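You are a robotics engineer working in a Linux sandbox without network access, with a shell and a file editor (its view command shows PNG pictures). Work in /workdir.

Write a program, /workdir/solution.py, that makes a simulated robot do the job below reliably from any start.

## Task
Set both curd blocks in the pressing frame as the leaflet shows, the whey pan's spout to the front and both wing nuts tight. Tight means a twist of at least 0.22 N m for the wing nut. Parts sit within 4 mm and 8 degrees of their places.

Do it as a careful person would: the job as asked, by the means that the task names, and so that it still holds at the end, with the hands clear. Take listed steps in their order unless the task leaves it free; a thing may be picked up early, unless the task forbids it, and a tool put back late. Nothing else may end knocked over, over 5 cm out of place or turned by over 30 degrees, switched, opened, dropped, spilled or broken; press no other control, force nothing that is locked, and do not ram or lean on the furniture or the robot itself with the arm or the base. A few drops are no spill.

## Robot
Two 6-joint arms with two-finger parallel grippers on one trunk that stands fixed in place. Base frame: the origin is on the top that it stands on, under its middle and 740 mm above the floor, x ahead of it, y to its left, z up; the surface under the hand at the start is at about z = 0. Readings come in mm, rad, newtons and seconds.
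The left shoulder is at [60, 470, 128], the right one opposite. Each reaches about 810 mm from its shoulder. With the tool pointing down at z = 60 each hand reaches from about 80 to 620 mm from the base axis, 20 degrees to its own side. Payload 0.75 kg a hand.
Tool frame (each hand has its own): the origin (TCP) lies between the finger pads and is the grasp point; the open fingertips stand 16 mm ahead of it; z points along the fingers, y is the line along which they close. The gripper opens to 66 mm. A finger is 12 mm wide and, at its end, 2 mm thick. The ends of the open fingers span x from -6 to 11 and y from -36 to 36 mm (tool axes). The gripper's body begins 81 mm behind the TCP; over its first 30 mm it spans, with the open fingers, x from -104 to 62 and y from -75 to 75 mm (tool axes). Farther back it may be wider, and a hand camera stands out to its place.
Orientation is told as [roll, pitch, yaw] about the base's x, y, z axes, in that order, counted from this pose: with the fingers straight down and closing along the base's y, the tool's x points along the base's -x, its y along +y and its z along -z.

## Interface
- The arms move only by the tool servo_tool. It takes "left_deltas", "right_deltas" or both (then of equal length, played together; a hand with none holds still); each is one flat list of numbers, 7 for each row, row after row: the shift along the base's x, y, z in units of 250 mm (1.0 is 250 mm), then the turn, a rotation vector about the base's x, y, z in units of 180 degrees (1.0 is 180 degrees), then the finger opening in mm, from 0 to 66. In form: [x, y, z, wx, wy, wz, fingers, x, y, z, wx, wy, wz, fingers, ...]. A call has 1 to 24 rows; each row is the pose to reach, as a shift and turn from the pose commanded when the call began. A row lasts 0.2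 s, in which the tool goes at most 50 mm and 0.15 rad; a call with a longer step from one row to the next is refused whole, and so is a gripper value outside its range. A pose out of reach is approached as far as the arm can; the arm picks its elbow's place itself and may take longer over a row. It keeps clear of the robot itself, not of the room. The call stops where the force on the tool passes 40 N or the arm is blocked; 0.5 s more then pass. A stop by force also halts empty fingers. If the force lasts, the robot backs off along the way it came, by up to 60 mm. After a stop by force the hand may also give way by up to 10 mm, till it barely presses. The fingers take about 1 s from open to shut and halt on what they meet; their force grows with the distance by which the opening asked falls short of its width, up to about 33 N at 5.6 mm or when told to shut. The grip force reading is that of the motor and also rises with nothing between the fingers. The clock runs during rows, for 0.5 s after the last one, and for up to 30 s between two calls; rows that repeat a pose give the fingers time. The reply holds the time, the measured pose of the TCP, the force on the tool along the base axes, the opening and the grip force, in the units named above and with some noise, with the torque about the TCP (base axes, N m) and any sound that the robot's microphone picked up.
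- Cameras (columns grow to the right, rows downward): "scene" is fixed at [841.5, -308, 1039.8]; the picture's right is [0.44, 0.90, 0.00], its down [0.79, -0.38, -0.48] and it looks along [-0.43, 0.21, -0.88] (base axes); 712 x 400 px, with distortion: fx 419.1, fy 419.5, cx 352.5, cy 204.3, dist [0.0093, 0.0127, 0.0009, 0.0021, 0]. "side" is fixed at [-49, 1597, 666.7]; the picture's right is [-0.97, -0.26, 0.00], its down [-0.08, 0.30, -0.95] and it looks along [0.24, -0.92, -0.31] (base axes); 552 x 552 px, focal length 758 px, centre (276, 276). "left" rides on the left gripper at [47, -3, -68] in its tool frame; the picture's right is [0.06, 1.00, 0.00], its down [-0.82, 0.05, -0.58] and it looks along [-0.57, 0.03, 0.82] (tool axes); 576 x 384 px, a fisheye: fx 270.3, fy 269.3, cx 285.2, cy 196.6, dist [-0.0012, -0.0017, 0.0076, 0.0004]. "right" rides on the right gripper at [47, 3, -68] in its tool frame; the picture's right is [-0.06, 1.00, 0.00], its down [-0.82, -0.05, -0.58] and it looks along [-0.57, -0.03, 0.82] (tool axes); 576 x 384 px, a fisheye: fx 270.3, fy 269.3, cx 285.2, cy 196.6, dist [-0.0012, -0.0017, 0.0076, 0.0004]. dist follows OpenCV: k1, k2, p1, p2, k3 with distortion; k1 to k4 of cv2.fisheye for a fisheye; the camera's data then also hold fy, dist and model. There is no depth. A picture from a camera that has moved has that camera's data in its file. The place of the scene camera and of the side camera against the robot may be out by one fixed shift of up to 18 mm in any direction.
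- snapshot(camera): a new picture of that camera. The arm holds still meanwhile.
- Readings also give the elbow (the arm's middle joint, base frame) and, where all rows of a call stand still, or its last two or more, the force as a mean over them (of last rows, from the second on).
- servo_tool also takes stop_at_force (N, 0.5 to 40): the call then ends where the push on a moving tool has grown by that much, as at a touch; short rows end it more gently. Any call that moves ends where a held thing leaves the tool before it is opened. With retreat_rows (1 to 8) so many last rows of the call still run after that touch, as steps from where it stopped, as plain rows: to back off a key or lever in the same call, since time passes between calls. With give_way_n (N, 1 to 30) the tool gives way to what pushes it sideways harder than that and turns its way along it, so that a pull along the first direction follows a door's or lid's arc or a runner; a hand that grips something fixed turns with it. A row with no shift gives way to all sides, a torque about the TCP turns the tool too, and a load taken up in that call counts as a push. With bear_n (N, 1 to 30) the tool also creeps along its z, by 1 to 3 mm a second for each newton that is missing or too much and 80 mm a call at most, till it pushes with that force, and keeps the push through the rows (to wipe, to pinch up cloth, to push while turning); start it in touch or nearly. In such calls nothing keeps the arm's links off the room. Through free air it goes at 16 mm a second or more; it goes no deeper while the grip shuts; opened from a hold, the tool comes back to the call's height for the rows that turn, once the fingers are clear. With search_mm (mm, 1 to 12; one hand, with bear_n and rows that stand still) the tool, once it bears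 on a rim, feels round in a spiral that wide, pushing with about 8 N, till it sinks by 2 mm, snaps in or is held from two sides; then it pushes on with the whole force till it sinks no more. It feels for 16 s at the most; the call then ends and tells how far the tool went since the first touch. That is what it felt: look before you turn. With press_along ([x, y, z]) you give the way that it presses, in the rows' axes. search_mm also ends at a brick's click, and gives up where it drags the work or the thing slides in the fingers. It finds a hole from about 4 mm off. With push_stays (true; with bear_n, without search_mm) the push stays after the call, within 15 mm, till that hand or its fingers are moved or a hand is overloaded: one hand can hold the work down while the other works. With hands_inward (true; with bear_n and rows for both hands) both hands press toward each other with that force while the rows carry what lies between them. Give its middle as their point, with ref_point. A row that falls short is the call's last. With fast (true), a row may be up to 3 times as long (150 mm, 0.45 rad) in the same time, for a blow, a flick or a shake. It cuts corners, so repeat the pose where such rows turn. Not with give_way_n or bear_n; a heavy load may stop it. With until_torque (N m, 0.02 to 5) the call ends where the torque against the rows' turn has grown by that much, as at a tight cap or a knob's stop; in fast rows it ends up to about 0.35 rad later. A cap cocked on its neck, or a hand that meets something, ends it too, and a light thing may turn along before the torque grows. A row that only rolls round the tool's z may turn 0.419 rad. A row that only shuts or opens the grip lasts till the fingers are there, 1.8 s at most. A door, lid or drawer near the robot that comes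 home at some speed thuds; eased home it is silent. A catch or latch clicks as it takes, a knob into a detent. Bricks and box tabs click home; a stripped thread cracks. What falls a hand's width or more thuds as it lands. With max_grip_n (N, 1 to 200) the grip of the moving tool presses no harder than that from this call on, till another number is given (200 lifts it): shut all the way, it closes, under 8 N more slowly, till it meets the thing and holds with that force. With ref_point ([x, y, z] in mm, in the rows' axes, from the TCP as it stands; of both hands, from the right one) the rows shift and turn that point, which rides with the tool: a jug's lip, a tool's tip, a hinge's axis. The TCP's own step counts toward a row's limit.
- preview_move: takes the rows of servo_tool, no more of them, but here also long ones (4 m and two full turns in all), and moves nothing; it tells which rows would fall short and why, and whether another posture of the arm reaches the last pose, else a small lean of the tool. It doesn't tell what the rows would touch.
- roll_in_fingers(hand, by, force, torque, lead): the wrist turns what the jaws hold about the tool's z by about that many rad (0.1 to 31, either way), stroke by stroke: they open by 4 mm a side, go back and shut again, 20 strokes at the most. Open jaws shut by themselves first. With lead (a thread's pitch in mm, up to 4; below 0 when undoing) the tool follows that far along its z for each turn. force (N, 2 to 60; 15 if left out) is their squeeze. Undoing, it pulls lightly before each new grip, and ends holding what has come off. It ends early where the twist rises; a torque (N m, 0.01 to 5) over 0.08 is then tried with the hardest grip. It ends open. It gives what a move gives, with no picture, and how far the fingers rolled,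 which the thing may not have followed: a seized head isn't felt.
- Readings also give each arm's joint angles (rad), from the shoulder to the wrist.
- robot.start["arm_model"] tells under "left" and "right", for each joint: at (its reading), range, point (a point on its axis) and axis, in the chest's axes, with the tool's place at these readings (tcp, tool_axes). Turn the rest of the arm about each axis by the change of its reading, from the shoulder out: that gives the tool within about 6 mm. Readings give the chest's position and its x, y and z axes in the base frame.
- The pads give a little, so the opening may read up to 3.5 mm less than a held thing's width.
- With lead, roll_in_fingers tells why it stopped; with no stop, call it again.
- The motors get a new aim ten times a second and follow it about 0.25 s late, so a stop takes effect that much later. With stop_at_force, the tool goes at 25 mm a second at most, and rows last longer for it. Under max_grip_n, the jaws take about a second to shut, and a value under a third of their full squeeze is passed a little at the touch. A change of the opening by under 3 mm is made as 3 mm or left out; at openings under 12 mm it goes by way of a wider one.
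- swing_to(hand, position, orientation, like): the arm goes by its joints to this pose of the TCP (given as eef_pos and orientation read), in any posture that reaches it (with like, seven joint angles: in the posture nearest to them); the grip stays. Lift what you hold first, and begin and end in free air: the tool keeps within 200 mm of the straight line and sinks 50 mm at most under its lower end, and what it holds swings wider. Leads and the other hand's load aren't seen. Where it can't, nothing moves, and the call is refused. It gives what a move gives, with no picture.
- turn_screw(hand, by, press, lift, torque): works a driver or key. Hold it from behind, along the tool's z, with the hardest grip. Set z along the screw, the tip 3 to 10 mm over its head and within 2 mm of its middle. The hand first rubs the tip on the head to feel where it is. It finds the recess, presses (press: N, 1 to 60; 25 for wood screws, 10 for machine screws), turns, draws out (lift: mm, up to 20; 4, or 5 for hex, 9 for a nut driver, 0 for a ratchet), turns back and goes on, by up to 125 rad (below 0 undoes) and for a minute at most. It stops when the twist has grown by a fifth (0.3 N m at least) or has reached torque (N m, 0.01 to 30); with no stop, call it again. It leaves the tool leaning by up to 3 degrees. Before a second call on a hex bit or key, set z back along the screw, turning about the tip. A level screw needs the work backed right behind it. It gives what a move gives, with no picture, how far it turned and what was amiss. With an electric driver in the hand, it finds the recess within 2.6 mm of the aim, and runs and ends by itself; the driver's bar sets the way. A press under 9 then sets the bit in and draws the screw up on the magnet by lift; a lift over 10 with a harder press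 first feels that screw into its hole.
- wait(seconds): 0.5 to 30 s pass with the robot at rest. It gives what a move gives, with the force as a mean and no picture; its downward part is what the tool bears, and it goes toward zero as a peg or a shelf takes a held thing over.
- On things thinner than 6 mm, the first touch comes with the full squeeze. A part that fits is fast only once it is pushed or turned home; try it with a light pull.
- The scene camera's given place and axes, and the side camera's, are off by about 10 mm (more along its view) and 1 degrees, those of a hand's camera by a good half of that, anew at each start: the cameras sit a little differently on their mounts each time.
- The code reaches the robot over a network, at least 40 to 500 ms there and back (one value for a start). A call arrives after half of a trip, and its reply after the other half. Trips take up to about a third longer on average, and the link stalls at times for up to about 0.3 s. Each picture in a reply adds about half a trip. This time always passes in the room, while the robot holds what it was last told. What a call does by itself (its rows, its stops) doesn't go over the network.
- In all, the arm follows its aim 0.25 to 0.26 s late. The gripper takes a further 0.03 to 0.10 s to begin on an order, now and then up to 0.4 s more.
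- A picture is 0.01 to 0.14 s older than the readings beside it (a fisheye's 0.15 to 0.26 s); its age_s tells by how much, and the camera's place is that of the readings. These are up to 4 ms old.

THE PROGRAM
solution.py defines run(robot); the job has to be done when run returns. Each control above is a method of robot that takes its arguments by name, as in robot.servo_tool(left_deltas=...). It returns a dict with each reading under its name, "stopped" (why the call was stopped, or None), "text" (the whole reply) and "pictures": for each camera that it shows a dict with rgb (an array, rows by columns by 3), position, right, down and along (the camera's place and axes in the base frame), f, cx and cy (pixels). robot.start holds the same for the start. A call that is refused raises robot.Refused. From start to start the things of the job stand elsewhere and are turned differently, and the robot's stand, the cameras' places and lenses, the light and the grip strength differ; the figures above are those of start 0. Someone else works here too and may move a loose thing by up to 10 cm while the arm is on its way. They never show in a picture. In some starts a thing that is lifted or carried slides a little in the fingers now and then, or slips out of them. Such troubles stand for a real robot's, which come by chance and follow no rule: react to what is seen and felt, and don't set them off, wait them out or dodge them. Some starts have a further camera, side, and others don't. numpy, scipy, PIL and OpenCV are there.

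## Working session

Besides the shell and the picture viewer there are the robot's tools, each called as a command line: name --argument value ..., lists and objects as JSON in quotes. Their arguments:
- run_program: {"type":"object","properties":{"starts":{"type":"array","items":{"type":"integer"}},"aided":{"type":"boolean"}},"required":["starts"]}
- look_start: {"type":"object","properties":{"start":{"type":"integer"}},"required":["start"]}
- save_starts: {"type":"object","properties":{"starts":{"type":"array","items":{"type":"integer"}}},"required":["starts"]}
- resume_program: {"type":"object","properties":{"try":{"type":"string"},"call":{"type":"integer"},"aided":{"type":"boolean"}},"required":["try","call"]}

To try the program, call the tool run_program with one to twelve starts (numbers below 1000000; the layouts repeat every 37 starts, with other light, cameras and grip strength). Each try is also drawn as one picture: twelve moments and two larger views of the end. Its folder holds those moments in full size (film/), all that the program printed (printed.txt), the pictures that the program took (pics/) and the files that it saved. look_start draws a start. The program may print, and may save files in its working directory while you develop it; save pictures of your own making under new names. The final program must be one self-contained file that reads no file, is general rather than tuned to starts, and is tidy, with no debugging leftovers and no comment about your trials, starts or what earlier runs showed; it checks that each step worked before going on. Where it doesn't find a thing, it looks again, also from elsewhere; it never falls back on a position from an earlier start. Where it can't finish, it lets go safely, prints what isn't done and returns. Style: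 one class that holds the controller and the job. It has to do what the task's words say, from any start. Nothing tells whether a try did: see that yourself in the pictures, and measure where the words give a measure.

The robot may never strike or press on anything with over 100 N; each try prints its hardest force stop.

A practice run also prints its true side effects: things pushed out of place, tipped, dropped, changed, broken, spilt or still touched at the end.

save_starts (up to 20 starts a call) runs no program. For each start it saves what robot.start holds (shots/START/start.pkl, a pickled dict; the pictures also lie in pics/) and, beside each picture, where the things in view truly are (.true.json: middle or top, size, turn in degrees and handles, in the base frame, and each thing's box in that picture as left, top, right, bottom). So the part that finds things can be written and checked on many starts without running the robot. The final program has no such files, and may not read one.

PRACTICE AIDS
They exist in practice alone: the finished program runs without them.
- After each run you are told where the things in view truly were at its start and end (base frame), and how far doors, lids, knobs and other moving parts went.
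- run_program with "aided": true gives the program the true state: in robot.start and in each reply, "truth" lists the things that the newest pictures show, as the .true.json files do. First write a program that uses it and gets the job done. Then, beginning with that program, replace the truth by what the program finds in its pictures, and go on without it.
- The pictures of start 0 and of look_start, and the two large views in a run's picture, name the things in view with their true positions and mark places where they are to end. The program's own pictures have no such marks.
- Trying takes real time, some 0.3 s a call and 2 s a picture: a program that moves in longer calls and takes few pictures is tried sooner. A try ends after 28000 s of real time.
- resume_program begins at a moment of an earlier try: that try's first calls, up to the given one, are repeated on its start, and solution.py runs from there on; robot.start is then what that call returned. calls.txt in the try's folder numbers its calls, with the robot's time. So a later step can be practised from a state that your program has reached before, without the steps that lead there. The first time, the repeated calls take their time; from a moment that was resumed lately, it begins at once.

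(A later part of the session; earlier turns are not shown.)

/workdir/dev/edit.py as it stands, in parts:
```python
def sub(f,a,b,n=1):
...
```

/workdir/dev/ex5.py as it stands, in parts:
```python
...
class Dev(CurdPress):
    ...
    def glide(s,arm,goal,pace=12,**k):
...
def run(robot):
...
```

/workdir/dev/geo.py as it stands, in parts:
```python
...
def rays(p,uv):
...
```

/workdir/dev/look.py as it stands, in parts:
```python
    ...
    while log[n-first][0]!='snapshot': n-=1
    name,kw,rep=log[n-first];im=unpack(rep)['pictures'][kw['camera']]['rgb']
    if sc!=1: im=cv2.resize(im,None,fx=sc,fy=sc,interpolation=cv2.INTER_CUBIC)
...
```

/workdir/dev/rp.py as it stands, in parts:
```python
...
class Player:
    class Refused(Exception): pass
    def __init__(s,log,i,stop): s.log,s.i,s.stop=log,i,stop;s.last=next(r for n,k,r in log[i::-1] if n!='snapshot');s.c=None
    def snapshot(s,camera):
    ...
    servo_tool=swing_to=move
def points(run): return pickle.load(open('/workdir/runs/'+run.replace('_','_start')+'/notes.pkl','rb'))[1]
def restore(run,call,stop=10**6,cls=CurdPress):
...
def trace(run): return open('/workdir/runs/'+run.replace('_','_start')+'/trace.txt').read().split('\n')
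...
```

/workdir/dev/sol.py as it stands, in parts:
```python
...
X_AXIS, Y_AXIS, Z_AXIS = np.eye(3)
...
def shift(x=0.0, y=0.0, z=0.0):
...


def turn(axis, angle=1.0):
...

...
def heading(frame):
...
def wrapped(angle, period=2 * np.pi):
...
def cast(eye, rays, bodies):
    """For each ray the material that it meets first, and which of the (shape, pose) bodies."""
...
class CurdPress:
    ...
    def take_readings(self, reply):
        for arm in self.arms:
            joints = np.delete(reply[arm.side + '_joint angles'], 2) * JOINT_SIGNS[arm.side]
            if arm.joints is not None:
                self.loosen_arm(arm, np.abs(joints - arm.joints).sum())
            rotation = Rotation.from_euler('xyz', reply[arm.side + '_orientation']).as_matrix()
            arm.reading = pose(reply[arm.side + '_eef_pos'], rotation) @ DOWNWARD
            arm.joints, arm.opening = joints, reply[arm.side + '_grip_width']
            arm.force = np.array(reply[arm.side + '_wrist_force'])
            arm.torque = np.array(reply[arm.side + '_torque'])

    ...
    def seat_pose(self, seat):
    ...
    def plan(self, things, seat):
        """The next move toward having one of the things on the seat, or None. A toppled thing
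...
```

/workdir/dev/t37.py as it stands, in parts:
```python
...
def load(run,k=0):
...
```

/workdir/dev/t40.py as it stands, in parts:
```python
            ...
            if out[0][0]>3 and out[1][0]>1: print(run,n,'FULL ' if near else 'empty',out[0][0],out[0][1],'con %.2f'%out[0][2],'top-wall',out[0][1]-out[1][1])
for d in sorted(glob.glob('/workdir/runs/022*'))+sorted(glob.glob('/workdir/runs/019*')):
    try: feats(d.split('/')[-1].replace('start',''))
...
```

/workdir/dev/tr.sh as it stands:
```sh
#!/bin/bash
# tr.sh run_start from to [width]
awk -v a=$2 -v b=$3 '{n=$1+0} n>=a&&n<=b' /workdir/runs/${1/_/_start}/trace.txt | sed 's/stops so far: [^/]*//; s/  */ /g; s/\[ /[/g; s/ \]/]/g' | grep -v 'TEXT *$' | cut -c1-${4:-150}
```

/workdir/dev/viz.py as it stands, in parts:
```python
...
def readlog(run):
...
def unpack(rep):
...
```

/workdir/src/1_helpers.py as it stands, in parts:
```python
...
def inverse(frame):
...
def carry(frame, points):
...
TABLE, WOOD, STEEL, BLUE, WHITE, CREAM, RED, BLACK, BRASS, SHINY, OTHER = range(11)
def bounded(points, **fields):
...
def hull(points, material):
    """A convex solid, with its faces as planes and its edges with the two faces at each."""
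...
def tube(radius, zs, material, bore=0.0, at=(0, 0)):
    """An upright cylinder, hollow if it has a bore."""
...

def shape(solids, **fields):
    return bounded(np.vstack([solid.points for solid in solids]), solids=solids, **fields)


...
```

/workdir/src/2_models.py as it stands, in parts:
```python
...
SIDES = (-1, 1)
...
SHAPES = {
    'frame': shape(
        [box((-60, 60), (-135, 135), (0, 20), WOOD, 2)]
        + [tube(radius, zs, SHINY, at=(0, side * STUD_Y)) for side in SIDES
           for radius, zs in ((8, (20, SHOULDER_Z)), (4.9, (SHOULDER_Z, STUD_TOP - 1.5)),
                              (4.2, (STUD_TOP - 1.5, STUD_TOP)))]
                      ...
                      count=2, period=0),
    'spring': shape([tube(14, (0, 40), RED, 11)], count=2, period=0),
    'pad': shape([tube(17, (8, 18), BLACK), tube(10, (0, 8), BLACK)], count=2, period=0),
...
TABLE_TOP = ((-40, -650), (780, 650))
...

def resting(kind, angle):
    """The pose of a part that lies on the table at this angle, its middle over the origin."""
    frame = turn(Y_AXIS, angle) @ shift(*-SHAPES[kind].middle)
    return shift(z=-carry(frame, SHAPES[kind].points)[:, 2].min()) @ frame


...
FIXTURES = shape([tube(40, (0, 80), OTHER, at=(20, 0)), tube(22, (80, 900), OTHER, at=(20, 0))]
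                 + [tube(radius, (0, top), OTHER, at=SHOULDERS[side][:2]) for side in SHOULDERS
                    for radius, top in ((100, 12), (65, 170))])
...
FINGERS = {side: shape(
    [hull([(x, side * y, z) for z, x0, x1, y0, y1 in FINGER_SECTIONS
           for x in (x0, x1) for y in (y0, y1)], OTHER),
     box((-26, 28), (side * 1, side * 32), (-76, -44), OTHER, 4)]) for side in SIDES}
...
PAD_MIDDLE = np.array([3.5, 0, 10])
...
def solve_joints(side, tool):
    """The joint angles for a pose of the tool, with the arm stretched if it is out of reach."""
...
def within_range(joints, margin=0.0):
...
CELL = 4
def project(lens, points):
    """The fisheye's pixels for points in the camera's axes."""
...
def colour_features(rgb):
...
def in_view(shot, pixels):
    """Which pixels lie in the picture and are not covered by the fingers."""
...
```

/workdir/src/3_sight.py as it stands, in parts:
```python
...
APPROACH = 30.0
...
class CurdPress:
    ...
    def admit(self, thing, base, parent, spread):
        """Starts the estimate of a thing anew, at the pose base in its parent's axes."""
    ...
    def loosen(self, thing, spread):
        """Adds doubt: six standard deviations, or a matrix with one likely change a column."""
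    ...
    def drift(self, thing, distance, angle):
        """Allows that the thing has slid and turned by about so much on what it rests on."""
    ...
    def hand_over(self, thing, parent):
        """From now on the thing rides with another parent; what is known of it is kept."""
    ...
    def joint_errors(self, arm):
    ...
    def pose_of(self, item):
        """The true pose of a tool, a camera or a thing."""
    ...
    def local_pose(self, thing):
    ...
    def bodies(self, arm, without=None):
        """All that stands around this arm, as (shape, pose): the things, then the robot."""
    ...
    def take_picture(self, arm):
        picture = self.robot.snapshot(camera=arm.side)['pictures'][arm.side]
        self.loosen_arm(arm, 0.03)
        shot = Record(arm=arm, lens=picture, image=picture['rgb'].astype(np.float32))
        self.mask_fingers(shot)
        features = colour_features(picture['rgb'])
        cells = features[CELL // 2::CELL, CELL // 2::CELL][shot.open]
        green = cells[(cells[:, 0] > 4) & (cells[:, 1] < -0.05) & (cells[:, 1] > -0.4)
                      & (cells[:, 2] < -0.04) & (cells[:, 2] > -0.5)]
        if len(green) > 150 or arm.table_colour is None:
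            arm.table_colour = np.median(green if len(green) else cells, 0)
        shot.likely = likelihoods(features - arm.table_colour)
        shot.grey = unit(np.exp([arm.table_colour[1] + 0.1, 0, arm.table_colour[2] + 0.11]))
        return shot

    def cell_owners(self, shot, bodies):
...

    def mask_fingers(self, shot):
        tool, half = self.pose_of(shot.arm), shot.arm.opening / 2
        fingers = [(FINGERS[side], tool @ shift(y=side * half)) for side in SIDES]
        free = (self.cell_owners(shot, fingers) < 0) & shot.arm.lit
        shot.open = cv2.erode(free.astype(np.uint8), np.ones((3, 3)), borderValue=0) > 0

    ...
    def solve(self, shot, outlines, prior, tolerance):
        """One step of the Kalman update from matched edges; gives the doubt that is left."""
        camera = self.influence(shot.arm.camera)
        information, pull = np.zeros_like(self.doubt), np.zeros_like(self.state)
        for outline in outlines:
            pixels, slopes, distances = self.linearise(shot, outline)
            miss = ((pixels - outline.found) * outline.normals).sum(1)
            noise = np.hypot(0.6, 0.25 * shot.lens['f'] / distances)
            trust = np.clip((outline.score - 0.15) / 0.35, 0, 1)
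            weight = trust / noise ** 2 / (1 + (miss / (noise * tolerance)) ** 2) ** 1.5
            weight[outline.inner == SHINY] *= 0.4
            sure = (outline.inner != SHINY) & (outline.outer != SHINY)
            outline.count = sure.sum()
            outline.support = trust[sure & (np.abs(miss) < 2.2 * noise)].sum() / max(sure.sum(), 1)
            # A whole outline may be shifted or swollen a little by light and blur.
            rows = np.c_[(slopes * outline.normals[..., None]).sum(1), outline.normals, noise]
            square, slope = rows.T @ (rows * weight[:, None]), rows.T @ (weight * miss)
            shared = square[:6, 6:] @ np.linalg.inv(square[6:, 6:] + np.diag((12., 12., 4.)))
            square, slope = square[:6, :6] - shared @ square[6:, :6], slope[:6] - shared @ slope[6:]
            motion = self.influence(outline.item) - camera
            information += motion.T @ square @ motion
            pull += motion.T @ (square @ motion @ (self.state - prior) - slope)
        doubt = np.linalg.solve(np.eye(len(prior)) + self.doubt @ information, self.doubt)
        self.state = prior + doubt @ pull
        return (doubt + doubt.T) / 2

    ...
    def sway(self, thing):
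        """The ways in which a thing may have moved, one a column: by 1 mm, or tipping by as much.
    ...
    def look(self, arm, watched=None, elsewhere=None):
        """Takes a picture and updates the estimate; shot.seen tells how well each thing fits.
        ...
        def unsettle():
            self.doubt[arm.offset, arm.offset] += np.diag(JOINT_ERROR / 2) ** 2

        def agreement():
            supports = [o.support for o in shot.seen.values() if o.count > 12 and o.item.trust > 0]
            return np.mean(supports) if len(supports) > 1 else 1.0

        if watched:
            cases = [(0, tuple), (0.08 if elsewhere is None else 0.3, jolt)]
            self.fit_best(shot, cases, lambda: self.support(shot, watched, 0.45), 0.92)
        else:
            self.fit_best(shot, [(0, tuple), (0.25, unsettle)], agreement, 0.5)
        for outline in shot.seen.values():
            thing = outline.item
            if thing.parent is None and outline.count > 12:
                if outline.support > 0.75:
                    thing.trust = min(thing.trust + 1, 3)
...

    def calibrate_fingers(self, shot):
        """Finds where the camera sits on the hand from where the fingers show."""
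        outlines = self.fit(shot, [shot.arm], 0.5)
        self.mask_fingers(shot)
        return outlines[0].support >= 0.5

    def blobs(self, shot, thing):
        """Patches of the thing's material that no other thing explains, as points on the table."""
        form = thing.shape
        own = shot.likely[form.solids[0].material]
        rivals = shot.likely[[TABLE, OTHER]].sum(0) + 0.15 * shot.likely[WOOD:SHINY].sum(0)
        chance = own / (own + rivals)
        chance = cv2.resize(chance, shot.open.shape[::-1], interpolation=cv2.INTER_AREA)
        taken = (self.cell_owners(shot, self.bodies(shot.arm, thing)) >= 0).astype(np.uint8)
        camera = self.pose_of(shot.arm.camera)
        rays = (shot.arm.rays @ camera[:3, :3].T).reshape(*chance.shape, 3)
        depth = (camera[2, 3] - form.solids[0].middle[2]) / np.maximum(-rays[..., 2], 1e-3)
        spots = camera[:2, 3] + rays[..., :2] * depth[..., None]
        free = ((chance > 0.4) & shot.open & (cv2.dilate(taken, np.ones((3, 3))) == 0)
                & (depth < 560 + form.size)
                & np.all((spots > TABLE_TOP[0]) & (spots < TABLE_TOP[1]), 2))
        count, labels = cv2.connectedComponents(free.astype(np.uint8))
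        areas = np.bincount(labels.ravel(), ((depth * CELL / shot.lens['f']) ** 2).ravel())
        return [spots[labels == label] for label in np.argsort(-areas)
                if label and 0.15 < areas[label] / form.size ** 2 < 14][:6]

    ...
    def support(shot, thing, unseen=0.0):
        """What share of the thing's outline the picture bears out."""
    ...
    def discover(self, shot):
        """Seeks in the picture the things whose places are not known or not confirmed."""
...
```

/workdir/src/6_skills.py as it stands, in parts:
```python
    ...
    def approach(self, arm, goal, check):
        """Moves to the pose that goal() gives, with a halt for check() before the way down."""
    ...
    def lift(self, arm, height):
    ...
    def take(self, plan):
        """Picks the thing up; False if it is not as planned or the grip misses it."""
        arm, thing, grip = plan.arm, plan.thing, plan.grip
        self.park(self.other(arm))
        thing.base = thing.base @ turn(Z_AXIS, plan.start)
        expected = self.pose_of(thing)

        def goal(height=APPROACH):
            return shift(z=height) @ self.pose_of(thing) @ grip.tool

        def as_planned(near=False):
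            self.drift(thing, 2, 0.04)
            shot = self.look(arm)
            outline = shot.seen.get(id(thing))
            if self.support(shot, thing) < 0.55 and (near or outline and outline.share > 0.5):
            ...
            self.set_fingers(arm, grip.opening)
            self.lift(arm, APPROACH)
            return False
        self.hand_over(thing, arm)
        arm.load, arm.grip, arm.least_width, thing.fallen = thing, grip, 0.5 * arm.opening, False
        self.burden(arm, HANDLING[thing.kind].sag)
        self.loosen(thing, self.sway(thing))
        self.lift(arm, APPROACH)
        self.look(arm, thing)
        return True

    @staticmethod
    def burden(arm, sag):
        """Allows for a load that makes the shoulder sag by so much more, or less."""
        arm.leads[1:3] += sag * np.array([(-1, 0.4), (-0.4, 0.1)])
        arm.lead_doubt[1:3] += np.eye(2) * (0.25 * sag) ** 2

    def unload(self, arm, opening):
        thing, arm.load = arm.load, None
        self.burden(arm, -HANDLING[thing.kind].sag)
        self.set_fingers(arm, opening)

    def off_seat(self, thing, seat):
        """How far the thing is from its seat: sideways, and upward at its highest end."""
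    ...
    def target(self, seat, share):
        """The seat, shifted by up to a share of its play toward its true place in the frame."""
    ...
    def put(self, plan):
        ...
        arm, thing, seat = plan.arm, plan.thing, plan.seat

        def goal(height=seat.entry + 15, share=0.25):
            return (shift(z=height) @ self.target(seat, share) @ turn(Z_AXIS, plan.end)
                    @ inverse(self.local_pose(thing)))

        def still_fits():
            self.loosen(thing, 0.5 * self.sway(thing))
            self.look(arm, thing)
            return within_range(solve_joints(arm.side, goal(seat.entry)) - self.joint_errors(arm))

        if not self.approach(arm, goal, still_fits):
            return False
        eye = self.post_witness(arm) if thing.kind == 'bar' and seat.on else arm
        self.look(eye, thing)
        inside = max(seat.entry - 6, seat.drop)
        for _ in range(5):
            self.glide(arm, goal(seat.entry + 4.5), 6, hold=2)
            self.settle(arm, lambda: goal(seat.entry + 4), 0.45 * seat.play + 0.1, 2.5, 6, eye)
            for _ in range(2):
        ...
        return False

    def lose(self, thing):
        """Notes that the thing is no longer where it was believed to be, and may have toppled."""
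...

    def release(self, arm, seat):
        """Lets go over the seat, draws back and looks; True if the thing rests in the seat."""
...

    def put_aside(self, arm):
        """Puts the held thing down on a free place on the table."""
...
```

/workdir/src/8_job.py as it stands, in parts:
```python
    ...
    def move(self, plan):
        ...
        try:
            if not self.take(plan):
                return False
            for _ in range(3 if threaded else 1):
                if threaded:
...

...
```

View /workdir/tmp/look.png

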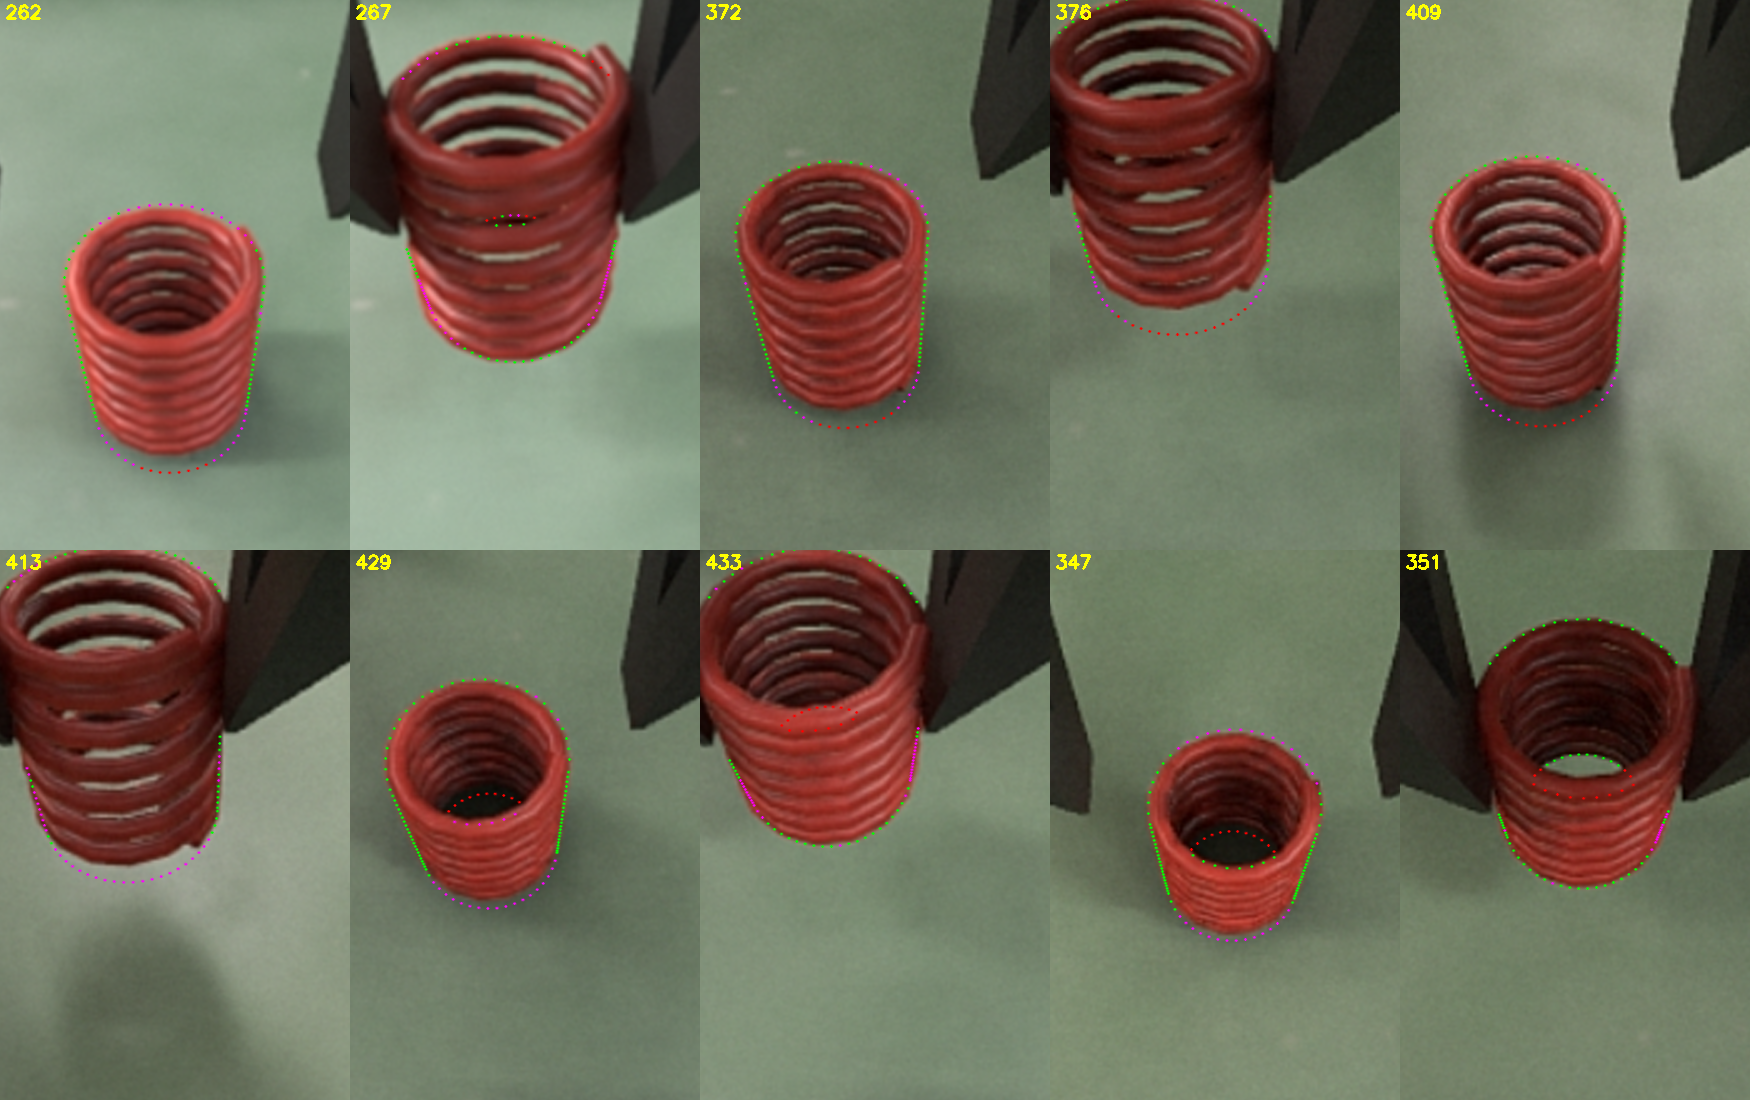

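```bash
cd /workdir/dev; export OPENBLAS_NUM_THREADS=1; cat > t41.py <<'E'
from rp import *
# table colour by predicted bare cells against the old gate
def f(run):
    d=run.replace('_','_start');log=readlog(d);notes,pts=pickle.load(open('/workdir/runs/'+d+'/notes.pkl','rb'))
    c=restore(run,min(pts));R={0:[],1:[]}
    for n in sorted(notes)[::2]:
        N=notes[n];k=int(log[n][1]['camera']=='right');rep=unpack(log[n][2]);pic=rep['pictures'][log[n][1]['camera']];arm=c.arms[k];cam=N['cam']
        F=colour_features(pic['rgb'])[2::4,2::4].reshape(-1,3);rays=arm.rays@cam[:3,:3].T;w=[r for a,b,r in log[n::-1] if a!='snapshot'][0][arm.side+'_grip_width']
        own=cast(cam[:3,3],rays,[(SHAPES[k],p) for k,p in N['poses']]+[(FINGERS[s],N['tool']@shift(y=s*w/2)) for s in SIDES]+[(FIXTURES,np.eye(4))])[1]
        sp=cam[:2,3]+rays[:,:2]*(cam[2,3]/np.maximum(-rays[:,2],1e-3))[:,None]
        ok=(own<0)&arm.lit.ravel()&np.all((sp>TABLE_TOP[0])&(sp<TABLE_TOP[1]),1)
        g=F[arm.lit.ravel()];g=g[(g[:,0]>4)&(g[:,1]<-.05)&(g[:,1]>-.4)&(g[:,2]<-.04)&(g[:,2]>-.5)]
        R[k].append(np.r_[np.median(F[ok],0),np.median(F[ok],0)-np.median(g,0),ok.sum()])
    for k in R:
        a=np.array(R[k]);print(run,k,'mean',a[:,:3].mean(0),'sd',a[:,:3].std(0).round(3),'vs old',a[:,3:6].mean(0),'max',np.abs(a[:,3:6]).max(0),'least',a[:,6].min())
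np.set_printoptions(precision=3)
for s in(11,12,15,16,19,23): f('022_%d'%s)
E
timeout 560 python t41.py
```

```text
022_11 0 mean [ 4.669 -0.118 -0.218] sd [0.112 0.012 0.011] vs old [ 0.002 -0.    -0.001] max [0.026 0.004 0.006] least 489.0
022_11 1 mean [ 4.882 -0.085 -0.23 ] sd [0.088 0.012 0.008] vs old [0.006 0.004 0.002] max [0.024 0.009 0.006] least 3183.0
022_12 0 mean [ 4.883 -0.133 -0.146] sd [0.094 0.008 0.008] vs old [0.003 0.    0.   ] max [0.019 0.012 0.011] least 2098.0
022_12 1 mean [ 5.08  -0.117 -0.129] sd [0.102 0.013 0.009] vs old [0.007 0.001 0.001] max [0.024 0.009 0.009] least 2380.0
022_15 0 mean [ 4.763 -0.041 -0.232] sd [0.092 0.01  0.011] vs old [0.086 0.02  0.022] max [0.21  0.041 0.038] least 1205.0
022_15 1 mean [ 4.858 -0.012 -0.289] sd [0.072 0.009 0.008] vs old [nan nan nan] max [nan nan nan] least 2247.0
022_16 0 mean [ 4.912 -0.09  -0.216] sd [0.101 0.014 0.017] vs old [0.001 0.002 0.002] max [0.058 0.007 0.013] least 1808.0
022_16 1 mean [ 4.882 -0.085 -0.203] sd [0.09  0.013 0.008] vs old [0.008 0.003 0.002] max [0.037 0.008 0.008] least 3294.0
022_19 0 mean [ 4.977 -0.124 -0.134] sd [0.082 0.011 0.012] vs old [0.003 0.    0.   ] max [0.049 0.009 0.006] least 743.0
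022_19 1 mean [ 5.073 -0.066 -0.171] sd [0.143 0.01  0.015] vs old [0.034 0.01  0.008] max [0.127 0.042 0.039] least 816.0
022_23 0 mean [ 4.89  -0.094 -0.191] sd [0.095 0.011 0.015] vs old [-0.005  0.003  0.002] max [0.056 0.011 0.013] least 1986.0
022_23 1 mean [ 4.954 -0.068 -0.196] sd [0.112 0.013 0.009] vs old [0.044 0.01  0.01 ] max [0.079 0.014 0.015] least 2804.0
numpy/_core/fromnumeric.py:3860: RuntimeWarning: Mean of empty slice.
  return _methods._mean(a, axis=axis, dtype=dtype,
numpy/_core/_methods.py:136: RuntimeWarning: invalid value encountered in divide
  ret = um.true_divide(
```

```bash
cd /workdir/dev; export OPENBLAS_NUM_THREADS=1; ./tr.sh 022_22 142 171 190 | cut -c1-190; echo; ./tr.sh 022_20 96 111 220; echo; ./tr.sh 022_25 160 200 150 | grep -v glide
```

```text
 142 look r mould sup 0.66 rel [1. 1.1 0.3] lean 0.1 yaw 0.4 | fr95 le100 pa83 ba100 gu68 mo66 mo75 nu100
142 CHECKPOINT curd
142 TAKE curd right tilt 8 cost 1.4 lean 0 to 0 [289.6 -368. 0.]
 144 look r curd sup 1.00 rel [-31.3 -378.3 -27.8] lean 0.2 yaw 43.5 | fr99 le83 pa65 ba97 gu86 mo85 cu87 cu100 fo96 sp88 nu100
 146 look r curd sup 1.00 rel [-31.5 -378.3 -27.8] lean 0.2 yaw 43.5 | fr90 le87 pa80 ba50 gu73 mo63 cu93 cu100 fo100 sp91 nu96
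 147 glide err [-0.7 0. 0.4] [0.1 -0.1 0.2] F [0.5 1.4 2.5] w 65.9 
 148 fingers 0 -> 44.8 F [0.2 0.8 3.7]
 149 glide err [1. -0.6 -1.1] [-0.1 0.1 0.2] F [-0.2 0.7 -4.5] w 44.0 
 150 look r curd sup 0.58 rel [-29.6 -379.4 1.1] lean 0.5 yaw 43.7 inhand [1.3 1.8 0.3] [-0. -0.4 0.2] | fr100 le93 cu93 cu58 fo100 sp90 nu98
150 PUT [-22.1 17.6 -7. 6.9]
 153 look r curd sup 0.49 rel [-4.4 -1.4 115.8] lean 2.0 yaw 59.7 inhand [-1. 1.8 -5.7] [-0. -2.2 0.2] | fr100 le100 pa100 ba96 gu75 mo42 cu92 cu49
 155 look r curd sup 0.63 rel [-2.5 3.3 76.7] lean 0.5 yaw 60.0 inhand [-0.1 -1.2 -7.2] [-0.3 -1.8 0.3] | fr91 le100 pa100 ba73 gu65 mo43 cu63
 156 glide err [-1.9 0.1 1.7] [0.1 -0.1 -0.2] F [5.4 9. 1.6] w 44.0 
 157 look r curd sup 0.86 rel [5.2 10.9 62.8] lean 14.8 yaw 59.7 inhand [11.9 -0.5 -15.] [0.4 12.8 0.2] | fr99 le100 pa100 ba87 gu74 mo46 cu86
 158 glide err [-2. -4.9 -2.7] [0.1 -0.2 -0.] F [-3.9 -5.6 -3.] w 44.0 
 159 look r curd sup 0.83 rel [1.2 0.5 64.9] lean 9.7 yaw 59.9 inhand [18.5 0.3 -13.5] [-0.7 22.2 0.2] | fr99 le100 pa92 ba84 gu78 mo95 mo0 cu93 cu83
 160 glide err [-18. -29.4 -21.5] [-0.8 0.5 -0.1] F [0.6 2.1 -0.1] w 44.0 
 161 look r curd sup 0.89 rel [-18.7 -29.4 52.] lean 0.3 yaw 59.9 inhand [17. 0.1 -6.8] [-0.5 22.7 0.3] | fr77 le99 pa90 ba87 gu85 mo89 mo80 cu98 cu89
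 162 glide err [-18.2 -28.5 -15.4] [-0.3 0.4 0.] F [-2.6 -4. 1.2] w 44.0 
 163 look r curd sup 0.91 rel [-17.7 -28. 51.2] lean 1.2 yaw 60.0 inhand [18. 0.2 -5.9] [-0.6 24.3 0.3] | fr60 le100 pa85 ba75 gu82 mo90 mo68 cu96 cu91
 164 glide err [-19.1 -32.7 -23.7] [-1. 0.4 -0.] F [1.4 2.2 3.2] w 44.4 
 165 look r curd sup 0.84 rel [-19.8 -34.8 51.5] lean 0.2 yaw 60.0 inhand [14.9 0.1 1.5] [-0.4 25.2 0.4] | fr65 le100 pa86 ba79 gu76 mo87 mo64 cu95 cu84
 166 glide err [-19.2 -33.8 -17.7] [-0.3 0.2 -0.2] F [-2. -3.4 -1.7] w 44.0 
 167 look r curd sup 0.87 rel [-20.7 -36.5 54.2] lean 0.9 yaw 59.9 inhand [10.5 -0.1 7.4] [0. 26.4 0.5] | fr77 le100 pa87 ba80 gu70 mo90 mo81 cu93 cu87
 168 glide err [-21. -38.1 -18.] [-0.3 0.2 -0.1] F [-1. -1.8 -1.2] w 44.0 
 169 look r curd sup 0.99 rel [-19.2 -38.7 52.8] lean 6.8 yaw 59.5 inhand [10.3 1.5 12.6] [-2.6 33.1 -0.2] | fr60 le100 pa96 ba90 gu87 mo93 mo64 cu94 cu99
 170 glide err [-31.5 -52.3 -27.3] [-0.6 0.6 -0.1] F [2.7 6.2 0.8] w 44.0 
 171 look r curd sup 0.45 rel [-32.1 -53.1 28.9] lean 2.1 yaw 60.2 inhand [11.4 1.5 13.7] [-2.4 32.2 -0.1] | fr93 pa99 gu80 mo71 mo66 cu92 cu45

 96 look l mould sup 0.81 rel [-0.1 0.5 0.2] lean 0.2 yaw 0.1 | fr93 le46 pa94 ba99 gu89 mo81 pa71
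96 CHECKPOINT mould
96 TAKE mould right tilt 32 cost 1.1 lean 0 to 0 [337.9 -262.6 0.1]
 100 look r mould sup 1.00 rel [-36.2 -270.5 -22.8] lean 0.3 yaw 45.4 | fr64 mo100 cu100 fo100 sp95 sp88 nu95
 102 look r mould sup 1.00 rel [-36.3 -270.7 -22.8] lean 0.3 yaw 45.5 | mo100 cu100 sp88 sp83 nu100
 103 glide err [0.3 1. -0.4] [0.1 0.1 -0.1] F [-0.3 0.3 2.4] w 65.9 
 104 fingers 0 -> 57.6 F [5.2 4.2 8.6]
 105 glide err [1.4 1.1 1.] [0.4 -0.2 0.1] F [1.4 0.9 -2.6] w 57.2 
 106 look r mould sup 1.00 rel [-35.6 -268.1 -12.2] lean 0.5 yaw 45.6 inhand [10.9 0. -17.8] [-0. 0.2 0.] | mo100 cu100 sp100 sp87 nu100
106 PUT [-19.8 17.9 -6.2 7.8]
107 TEXT heard: thud / stopped in row 24 (right hand): the held thing left the tool; the commanded pose is now the measured one
107 LOST mould [332.7 -137.7 102.9]
 108 fingers 66.0 -> 65.9 F [-0.9 -0.9 -1.3]
 110 glide err [-0. 1. -0.2] [-0. 0.1 -0.2] F [-5. -7.4 -3.2] w 65.9 
 111 look r mould sup 0.02 rel [-42.9 -150.6 -23.3] lean 0.2 yaw 0.3 | fr88 le93 pa77 gu76 mo2 mo32 cu95 fo97 fo97 sp81 pa83 nu56
111 refound mould [333.2 -142.2 0.] -> [302.7 -194.1 29.5] lean 90
111 TAKE mould right tilt 0 cost 0.9 relay lean 90 to 0 [302.7 -194.1 29.5]

 161 fingers 0 -> 45.6 F [-0.7 -0.1 2.5]
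 163 look r curd sup 0.58 rel [149.5 -165.5 -1.] lean 8.3 yaw 45.2 inhand [-1.4 -2.2 -1.7] [3.3 -7.2 -0.6] | fr98 le94 pa24 gu81 cu58
163 PUT [-22.5 18.3 -7.5 8.1]
 165 look r curd sup 0.68 rel [4.7 5.8 93.] lean 9.6 yaw 75.4 inhand [3.9 0.4 -5.1] [-0.4 1.4 0.4] | fr99 le100 pa92 ba98 gu75 mo69 cu68 pa100 pa99
 167 look r curd sup 0.77 rel [3.8 5. 75.4] lean 10.5 yaw 75.0 inhand [9. 3.1 -7.1] [-5.3 10.6 1.1] | fr100 le100 pa94 ba99 gu82 mo81 cu77 pa100 pa100
 169 look r curd sup 0.94 rel [2.2 5.1 63.3] lean 9.7 yaw 74.3 inhand [16.8 4.1 -9.8] [-6.4 19.9 1.1] | fr100 le100 pa88 ba100 gu77 mo35 mo78 cu94 pa9
 171 look r curd sup 0.27 rel [-10.1 -30.2 46.1] lean 0.5 yaw 74.9 inhand [16.8 4.1 -9.7] [-6.4 19.9 1.1] | fr94 le100 pa64 ba100 gu47 mo3 mo75 cu27 p
 173 look r curd sup 0.24 rel [-9.7 -30.8 64.3] lean 1.1 yaw 75.0 inhand [16.8 4.1 -9.8] [-6.4 19.9 1.1] | fr92 le100 pa74 ba99 gu43 mo46 mo71 cu24 pa
 175 look r curd sup 0.30 rel [-10.7 -30.2 51.2] lean 0.2 yaw 74.9 inhand [16.8 4. -9.8] [-6.4 19.9 1.2] | fr91 le100 pa59 ba100 gu42 mo34 mo70 cu30 p
 177 look r curd sup 0.24 rel [-11.6 -32.2 33.] lean 2.0 yaw 74.9 inhand [16.8 4. -9.8] [-6.4 19.9 1.2] | fr78 le100 pa52 ba100 gu35 mo0 mo48 cu24 pa9
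 179 look r curd sup 0.26 rel [-9.3 -30.5 50.4] lean 0.2 yaw 75.0 inhand [16.8 4. -9.7] [-6.4 19.9 1.2] | fr88 le100 pa55 ba100 gu25 mo55 mo38 cu26 pa
 181 look r curd sup 0.26 rel [-10.5 -29.7 48.5] lean 0.3 yaw 75.1 inhand [16.8 4. -9.7] [-6.4 19.9 1.2] | fr89 le100 pa52 ba100 gu35 mo50 mo41 cu26 p
 183 look r curd sup 0.33 rel [-7.8 -26.8 36.8] lean 0.8 yaw 75.0 inhand [16.8 4. -9.7] [-6.4 19.9 1.2] | fr91 le100 pa59 ba100 gu32 mo55 mo51 cu33 pa
 187 fingers 64 -> 64.3 F [1.3 2.9 -2.1]
 189 look r curd sup 0.00 rel [-7. -20.3 -0.] lean 0.1 yaw 0.0 | fr95 le100 pa61 ba100 gu21 mo7 mo32 cu0 pa97
 191 look r curd sup 0.06 rel [-7. -20.2 -0.] lean 0.1 yaw 0.0 | fr99 le100 pa71 ba99 gu18 mo11 mo45 cu6 pa96 pa100
191 LOST curd [209.6 38.7 28.6]
 192 look r curd sup 0.00 rel [-7. -20.2 -28.6] lean 0.0 yaw -0.4 | fr98 le100 pa64 ba98 gu16 mo11 mo51 cu0 pa95 pa100
192 not seated curd
 195 look l curd sup 0.23 rel [-6.9 -20.4 -28.5] lean 0.0 yaw -0.4 | fr79 le90 pa67 ba89 gu45 mo43 mo69 cu89 cu23 fo100 fo100 sp94 pa81 nu94 nu100
 197 look l curd sup 0.00 rel [-7. -20.4 -28.5] lean 0.0 yaw -0.4 | fr93 le98 pa76 ba92 gu33 mo56 cu89 fo100 pa95
 200 look r curd sup 0.00 rel [-7. -20.4 -28.5] lean 0.0 yaw -0.4 | fr77 le100 pa53 ba100 gu40 mo43 mo71 cu96 fo91 sp94 sp81 pa73 nu75 nu85
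```

```bash
cd /workdir/dev; export OPENBLAS_NUM_THREADS=1; python - <<'E'
from edit import sub
# spring model, squeezed curd
sub('1_helpers.py','''def shape(solids, **fields):
    return bounded(np.vstack([solid.points for solid in solids]), solids=solids, **fields)
''','''def shape(solids, ragged=0.0, **fields):
    """A body of several solids, whose upper and lower edges may be uneven by ragged."""
    points = np.vstack([solid.points for solid in solids])
    return bounded(points, solids=solids, ragged=ragged, **fields)
''')
sub('2_models.py','''shape([tube(14, (0, 40), RED, 11)], count=2, period=0)''','''shape([tube(14, (4, 37.5), RED, 11)], ragged=2.0, count=2, period=0)''')
sub('2_models.py','''def resting(kind, angle):''','''def squeezed_curd(opening):
    """A curd block as it looks between fingers that are so far apart."""
    angles = np.arange(32) * np.pi / 16
    oval = np.c_[np.cos(angles), np.sin(angles) * min((opening + 1) / 49, 1)]
    rims = [np.c_[radius * oval, np.full(32, z)]
            for radius, z in ((22.5, 0), (24.5, 2), (24.5, 44), (22.5, 46))]
    return shape([hull(np.vstack(rims), CREAM)], period=0)


def resting(kind, angle):''')
sub('3_sight.py','''        shot = Record(arm=arm, lens=picture, image=picture['rgb'].astype(np.float32))
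        self.mask_fingers(shot)
        features = colour_features(picture['rgb'])
        cells = features[CELL // 2::CELL, CELL // 2::CELL][shot.open]
        green = cells[(cells[:, 0] > 4) & (cells[:, 1] < -0.05) & (cells[:, 1] > -0.4)
                      & (cells[:, 2] < -0.04) & (cells[:, 2] > -0.5)]
        if len(green) > 150 or arm.table_colour is None:
            arm.table_colour = np.median(green if len(green) else cells, 0)
''','''        if arm.load and arm.load.kind == 'curd':
            arm.load.shape = squeezed_curd(arm.opening)
        shot = Record(arm=arm, lens=picture, image=picture['rgb'].astype(np.float32))
        self.mask_fingers(shot)
        features = colour_features(picture['rgb'])
        bare = self.free_cells(shot, 0)[0]
        if bare.sum() > 400 or arm.table_colour is None:
            arm.table_colour = np.median(features[CELL // 2::CELL, CELL // 2::CELL][bare], 0)
''')
sub('3_sight.py','''    def mask_fingers(self, shot):''','''    def free_cells(self, shot, height, without=None):
        """Which cells of the picture look onto the table past all that is known, and for each
        cell the place and the distance at which it meets this height."""
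        taken = (self.cell_owners(shot, self.bodies(shot.arm, without)) >= 0).astype(np.uint8)
        camera = self.pose_of(shot.arm.camera)
        rays = (shot.arm.rays @ camera[:3, :3].T).reshape(*taken.shape, 3)
        depth = (camera[2, 3] - height) / np.maximum(-rays[..., 2], 1e-3)
        spots = camera[:2, 3] + rays[..., :2] * depth[..., None]
        free = (shot.open & (cv2.dilate(taken, np.ones((3, 3))) == 0)
                & np.all((spots > TABLE_TOP[0]) & (spots < TABLE_TOP[1]), 2))
        return free, spots, depth

    def mask_fingers(self, shot):''')
sub('3_sight.py','''        taken = (self.cell_owners(shot, self.bodies(shot.arm, thing)) >= 0).astype(np.uint8)
        camera = self.pose_of(shot.arm.camera)
        rays = (shot.arm.rays @ camera[:3, :3].T).reshape(*chance.shape, 3)
        depth = (camera[2, 3] - form.solids[0].middle[2]) / np.maximum(-rays[..., 2], 1e-3)
        spots = camera[:2, 3] + rays[..., :2] * depth[..., None]
        free = ((chance > 0.4) & shot.open & (cv2.dilate(taken, np.ones((3, 3))) == 0)
                & (depth < 560 + form.size)
                & np.all((spots > TABLE_TOP[0]) & (spots < TABLE_TOP[1]), 2))
''','''        free, spots, depth = self.free_cells(shot, form.solids[0].middle[2], thing)
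        free &= (chance > 0.4) & (depth < 560 + form.size)
''')
sub('3_sight.py','''            noise = np.hypot(0.6, 0.25 * shot.lens['f'] / distances)
''','''            across = (slopes * outline.normals[..., None]).sum(1)
            noise = np.hypot(0.6, 0.25 * shot.lens['f'] / distances)
            if outline.item is not shot.arm:
                noise = np.hypot(noise, outline.item.shape.ragged * across[:, 2])
''')
sub('3_sight.py','''np.c_[(slopes * outline.normals[..., None]).sum(1), outline.normals, noise]''','''np.c_[across, outline.normals, noise]''')
sub('3_sight.py','(0.08 if elsewhere is None else 0.3, jolt)','(0.15 if elsewhere is None else 0.3, jolt)')
sub('3_sight.py','''    def calibrate_fingers(self, shot):''','''    def shows_curd(self, shot, seat):
        """Whether a curd's top shows at this pose in a mould, brighter than the wall behind it."""
        view = inverse(self.pose_of(shot.arm.camera)) @ seat
        x, y, _ = -inverse(view)[:3, 3]
        angles = np.arctan2(y, x) + np.linspace(-1, 1, 9)
        way = np.c_[np.cos(angles), np.sin(angles), 0 * angles]
        pixels = project(shot.lens, carry(view, np.array([15 * way + (0, 0, 46),
                                                          27 * way + (0, 0, 52)])))
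        column, row = pixels[:, in_view(shot, pixels).all(0)].T.astype(int)
        light = np.log(shot.image[row, column].sum(2) + 1)
        return len(light) > 2 and np.median(light[:, 0] - light[:, 1]) > 0.03

    def calibrate_fingers(self, shot):''')
sub('6_skills.py','''        thing, arm.load = arm.load, None
''','''        thing, arm.load = arm.load, None
        thing.shape = SHAPES[thing.kind]
''')
E
cat > t42.py <<'E'
from rp import *
# shows_curd margins on the pictures after each release of a curd
def f(run):
    d=run.replace('_','_start');log=readlog(d);notes,pts=pickle.load(open('/workdir/runs/'+d+'/notes.pkl','rb'));L=trace(run);out=[]
    on=False;k=0
    for l in L:
        if 'TAKE' in l: on='curd' in l and 'relay' not in l;put=False;k=0
        if 'PUT' in l: put=True
        if on and put and 'fingers 6' in l: k=2
        if k and ' look ' in l:
            k-=1;n=int(l.split()[0]);N=notes[n];pic=unpack(log[n][2])['pictures'][log[n][1]['camera']];cam=N['cam']
            m=min([p for k_,p in N['poses'] if k_=='mould'],key=lambda p:np.linalg.norm(p[:2,3]-N['tool'][:2,3]));res=[]
            for r in(10,15,19):
                view=inverse(cam)@m@shift(z=4);x,y,_=-inverse(view)[:3,3];a=np.arctan2(y,x)+np.linspace(-1,1,9);way=np.c_[np.cos(a),np.sin(a),0*a]
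                px=project(pic,carry(view,np.array([r*way+(0,0,46),27*way+(0,0,52)])));col,row=px.T.astype(int);ok=((row<383)&(row>0)&(col>0)&(col<575)).all(1)
                li=np.log(pic['rgb'].astype(float)[row[ok],col[ok]].sum(2)+1);res.append(np.median(li[:,0]-li[:,1]))
            out.append('%d:%.2f,%.2f,%.2f'%(n,*res))
    print(run,' '.join(out))
for d in sorted(glob.glob('/workdir/runs/022*'))+sorted(glob.glob('/workdir/runs/019*')): f(d.split('/')[-1].replace('start',''))
E
python build.py; python t42.py
```

```text
022_11 160:-0.07,-0.06,-0.06 184:0.37,0.29,0.18 186:0.42,0.34,0.21
022_12 179:0.30,0.23,0.12 181:0.31,0.28,0.18 204:0.38,0.31,0.17
022_13 143:0.00,-0.00,-0.01 165:0.31,0.25,0.14 167:0.29,0.23,0.11
022_15 
022_16 175:0.47,0.40,0.30 177:0.46,0.40,0.31
022_18 178:0.34,0.31,0.19 203:0.33,0.27,0.12 205:0.35,0.27,0.13
022_19 175:0.24,0.21,0.15 177:0.24,0.21,0.18
022_20 207:0.23,0.21,0.18 209:0.22,0.19,0.12
022_21 210:-0.07,-0.01,-0.00 232:0.38,0.32,0.16 234:0.36,0.30,0.22
022_22 177:-0.43,-0.32,-0.21 179:-0.65,-0.42,-0.27 232:0.04,0.04,0.00 234:0.19,0.16,0.01
022_23 203:-0.09,-0.07,-0.04 236:0.04,0.03,0.01
022_25 189:0.01,0.01,-0.01 191:0.02,0.01,0.01
019_1 315:0.34,0.32,0.22 336:0.32,0.26,0.12 338:0.35,0.26,0.16
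019_14 300:0.35,0.28,0.17 322:0.30,0.22,0.09
019_17 299:0.29,0.21,0.15 327:0.37,0.35,0.23
019_2 174:0.44,0.37,0.29 176:0.45,0.39,0.30 204:-0.19,-0.00,0.00 206:0.00,0.00,0.00
019_3 238:0.32,0.27,0.15 240:0.28,0.25,0.18 271:0.00,-0.02,-0.02 298:-0.02,-0.02,-0.01 300:-0.00,-0.00,-0.00
019_31 
019_4 230:0.28,0.19,0.17 256:0.53,0.45,0.31
019_5 203:0.39,0.39,0.38 241:0.19,0.15,0.09 243:0.18,0.15,0.10
019_6 169:0.35,0.25,0.14 193:0.30,0.18,0.07 195:0.30,0.23,0.10
019_7 248:0.20,0.18,0.15 250:0.16,0.16,0.15 272:-0.01,-0.01,-0.00 274:0.00,-0.01,-0.00
019_8 255:0.38,0.35,0.29 293:0.22,0.20,0.12
019_9 269:0.28,0.22,0.17 290:0.30,0.23,0.15
```

```bash
cd /workdir/dev; export OPENBLAS_NUM_THREADS=1; python - <<'E'
from edit import sub
sub('3_sight.py','15 * way + (0, 0, 46)','10 * way + (0, 0, 46)')
sub('3_sight.py','light[:, 1]) > 0.03','light[:, 1]) > 0.1')
s=open('/workdir/src/6_skills.py').read()
a=s.index('    def release(self');b=s.index('    def put_aside')
s=s[:a]+'''    def rests_in(self, arm, thing, seat):
        """Looks whether the thing has dropped into the seat or is still as last believed."""
        parent = seat.on and self.frame
        view = inverse(self.pose_of(parent))
        believed, level = view @ self.pose_of(thing), (view @ self.seat_pose(seat))[2, 3]
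        yaw = wrapped(heading(believed), thing.shape.period) if thing.shape.period else 0
        seated = shift(*believed[:2, 3], level) @ turn(Z_AXIS, yaw)

        def suppose(place):
            self.admit(thing, place, parent, (0, 0, 0.4, 0.003, 0.003, 0))
            self.drift(thing, 1.5, 0.02)

        suppose(seated)
        shot = self.look(arm, thing, believed)
        if thing.kind == 'curd' and seat.on:
            shows = self.shows_curd(shot, self.seat_pose(seat))
            suppose(view @ self.seat_pose(seat) if shows else self.local_pose(thing))
            thing.trust = int(shows or self.support(shot, thing) > 0.6)
            return shows
        sideways, upward = self.off_seat(thing, seat)
        thing.trust = int(self.support(shot, thing) > 0.6)
        return (self.support(shot, thing, 0.45) > (0.25 if seat.on else 0.7)
                and sideways < seat.play + 2.5 and upward < 4)

    def release(self, arm, seat):
        """Lets go over the seat, draws back and looks; True if the thing rests in the seat."""
        thing = arm.load
        self.unload(arm, arm.grip.opening)
        self.hand_over(thing, seat.on and self.frame)
        for height in (APPROACH + 10, 35):
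            self.lift(arm, height)
            if self.rests_in(arm, thing, seat):
                thing.trust = 1
                return True
        if not (seat.on and thing.trust):
            self.lose(thing)
            self.discover(self.look(arm))
        return False

'''+s[b:]
open('/workdir/src/6_skills.py','w').write(s)
sub('6_skills.py','''        self.look(arm, thing)
        return True

    @staticmethod
    def burden''','''        self.look(arm, thing)
        pads = carry(inverse(self.local_pose(thing)), PAD_MIDDLE) - carry(grip.tool, PAD_MIDDLE)
        if np.linalg.norm(pads) > 7:
            self.lift(arm, min(expected[2, 3] - self.pose_of(thing)[2, 3], 0))
            self.release(arm, Record(on=on, place=place, play=8))
        return bool(arm.load)

    @staticmethod
    def burden''')
sub('6_skills.py','''        expected = self.pose_of(thing)
''','''        expected, on, place = self.pose_of(thing), None, self.pose_of(thing)
''')
sub('6_skills.py','''        expected, on, place = self.pose_of(thing), None, self.pose_of(thing)
''','''        expected = self.pose_of(thing)
''')
sub('6_skills.py','''Record(on=on, place=place, play=8)''','''Record(on=None, place=expected, play=8)''')
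sub('6_skills.py','''"""Picks the thing up; False if it is not as planned or the grip misses it."""''','''"""Picks the thing up; False if it is not as planned, or the grip misses it or lets it
        slide, in which case it is put back."""''')
sub('6_skills.py','''        def goal(height=seat.entry + 15, share=0.25):
            return (shift(z=height) @ self.target(seat, share) @ turn(Z_AXIS, plan.end)
                    @ inverse(self.local_pose(thing)))

        def still_fits():
            self.loosen(thing, 0.5 * self.sway(thing))
            self.look(arm, thing)
            return within_range(solve_joints(arm.side, goal(seat.entry)) - self.joint_errors(arm))

        if not self.approach(arm, goal, still_fits):
            return False
''','''        def goal(height=seat.entry + 15, share=0.25):
            return (shift(z=height) @ self.target(seat, share) @ turn(Z_AXIS, plan.end)
                    @ inverse(self.local_pose(thing)) @ shift(*0.8 * seat.play * np.array(aside)))

        def in_reach():
            return within_range(solve_joints(arm.side, goal(seat.entry)) - self.joint_errors(arm))

        def still_fits():
            self.loosen(thing, 0.5 * self.sway(thing))
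            self.look(arm, thing)
            return in_reach()

        aside = (0, 0)
        if not self.approach(arm, goal, still_fits):
            return False
''')
sub('6_skills.py','''        for _ in range(5):
            self.glide(arm, goal(seat.entry + 4.5), 6, hold=2)
''','''        for aside in ((0, 0), (0, 0), (1, 0), (-1, 0), (0, 1), (0, -1)):
            if not in_reach():
                break
            self.glide(arm, goal(seat.entry + 4.5), 6, hold=2)
''')
sub('8_job.py','''            if not self.take(plan):
                return False
''','''            if not self.take(plan):
                return bool(thing.parent and seat.on) and self.rests_in(arm, thing, seat)
''')
E
python build.py rec ex5; grep -n "def move" -A24 ../src/8_job.py
```

```text
45:    def move(self, plan):
46-        """Takes the thing to the plan's seat; True if it rests there."""
47-        arm, thing, seat = plan.arm, plan.thing, plan.seat
48-        threaded = thing.kind == 'nut' and seat.on
49-        try:
50-            if not self.take(plan):
51-                return bool(thing.parent and seat.on) and self.rests_in(arm, thing, seat)
52-            for _ in range(3 if threaded else 1):
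53-                if threaded:
54-                    tool = self.seat_pose(seat) @ inverse(self.local_pose(thing))
55-                    plan.end = solve_joints(arm.side, tool)[5] + STROKE_END
56-                if self.put(plan) and (not threaded or self.catch_thread(plan)):
57-                    return self.release(arm, seat)
58-            self.put_aside(arm)
59-        except Slipped:
60-            if self.off_seat(thing, seat)[0] < seat.play + 3:
61-                return self.release(arm, seat)
62-            self.lose(thing)
63-            self.unload(arm, FULL_OPENING)
64-            self.lift(arm, APPROACH)
65-            self.discover(self.look(arm))
66-        return False
67-
68-    def install(self, kind, on, place):
69-        """Gets a part of this kind into its seat, a place in the axes of the thing it rests on."""
```

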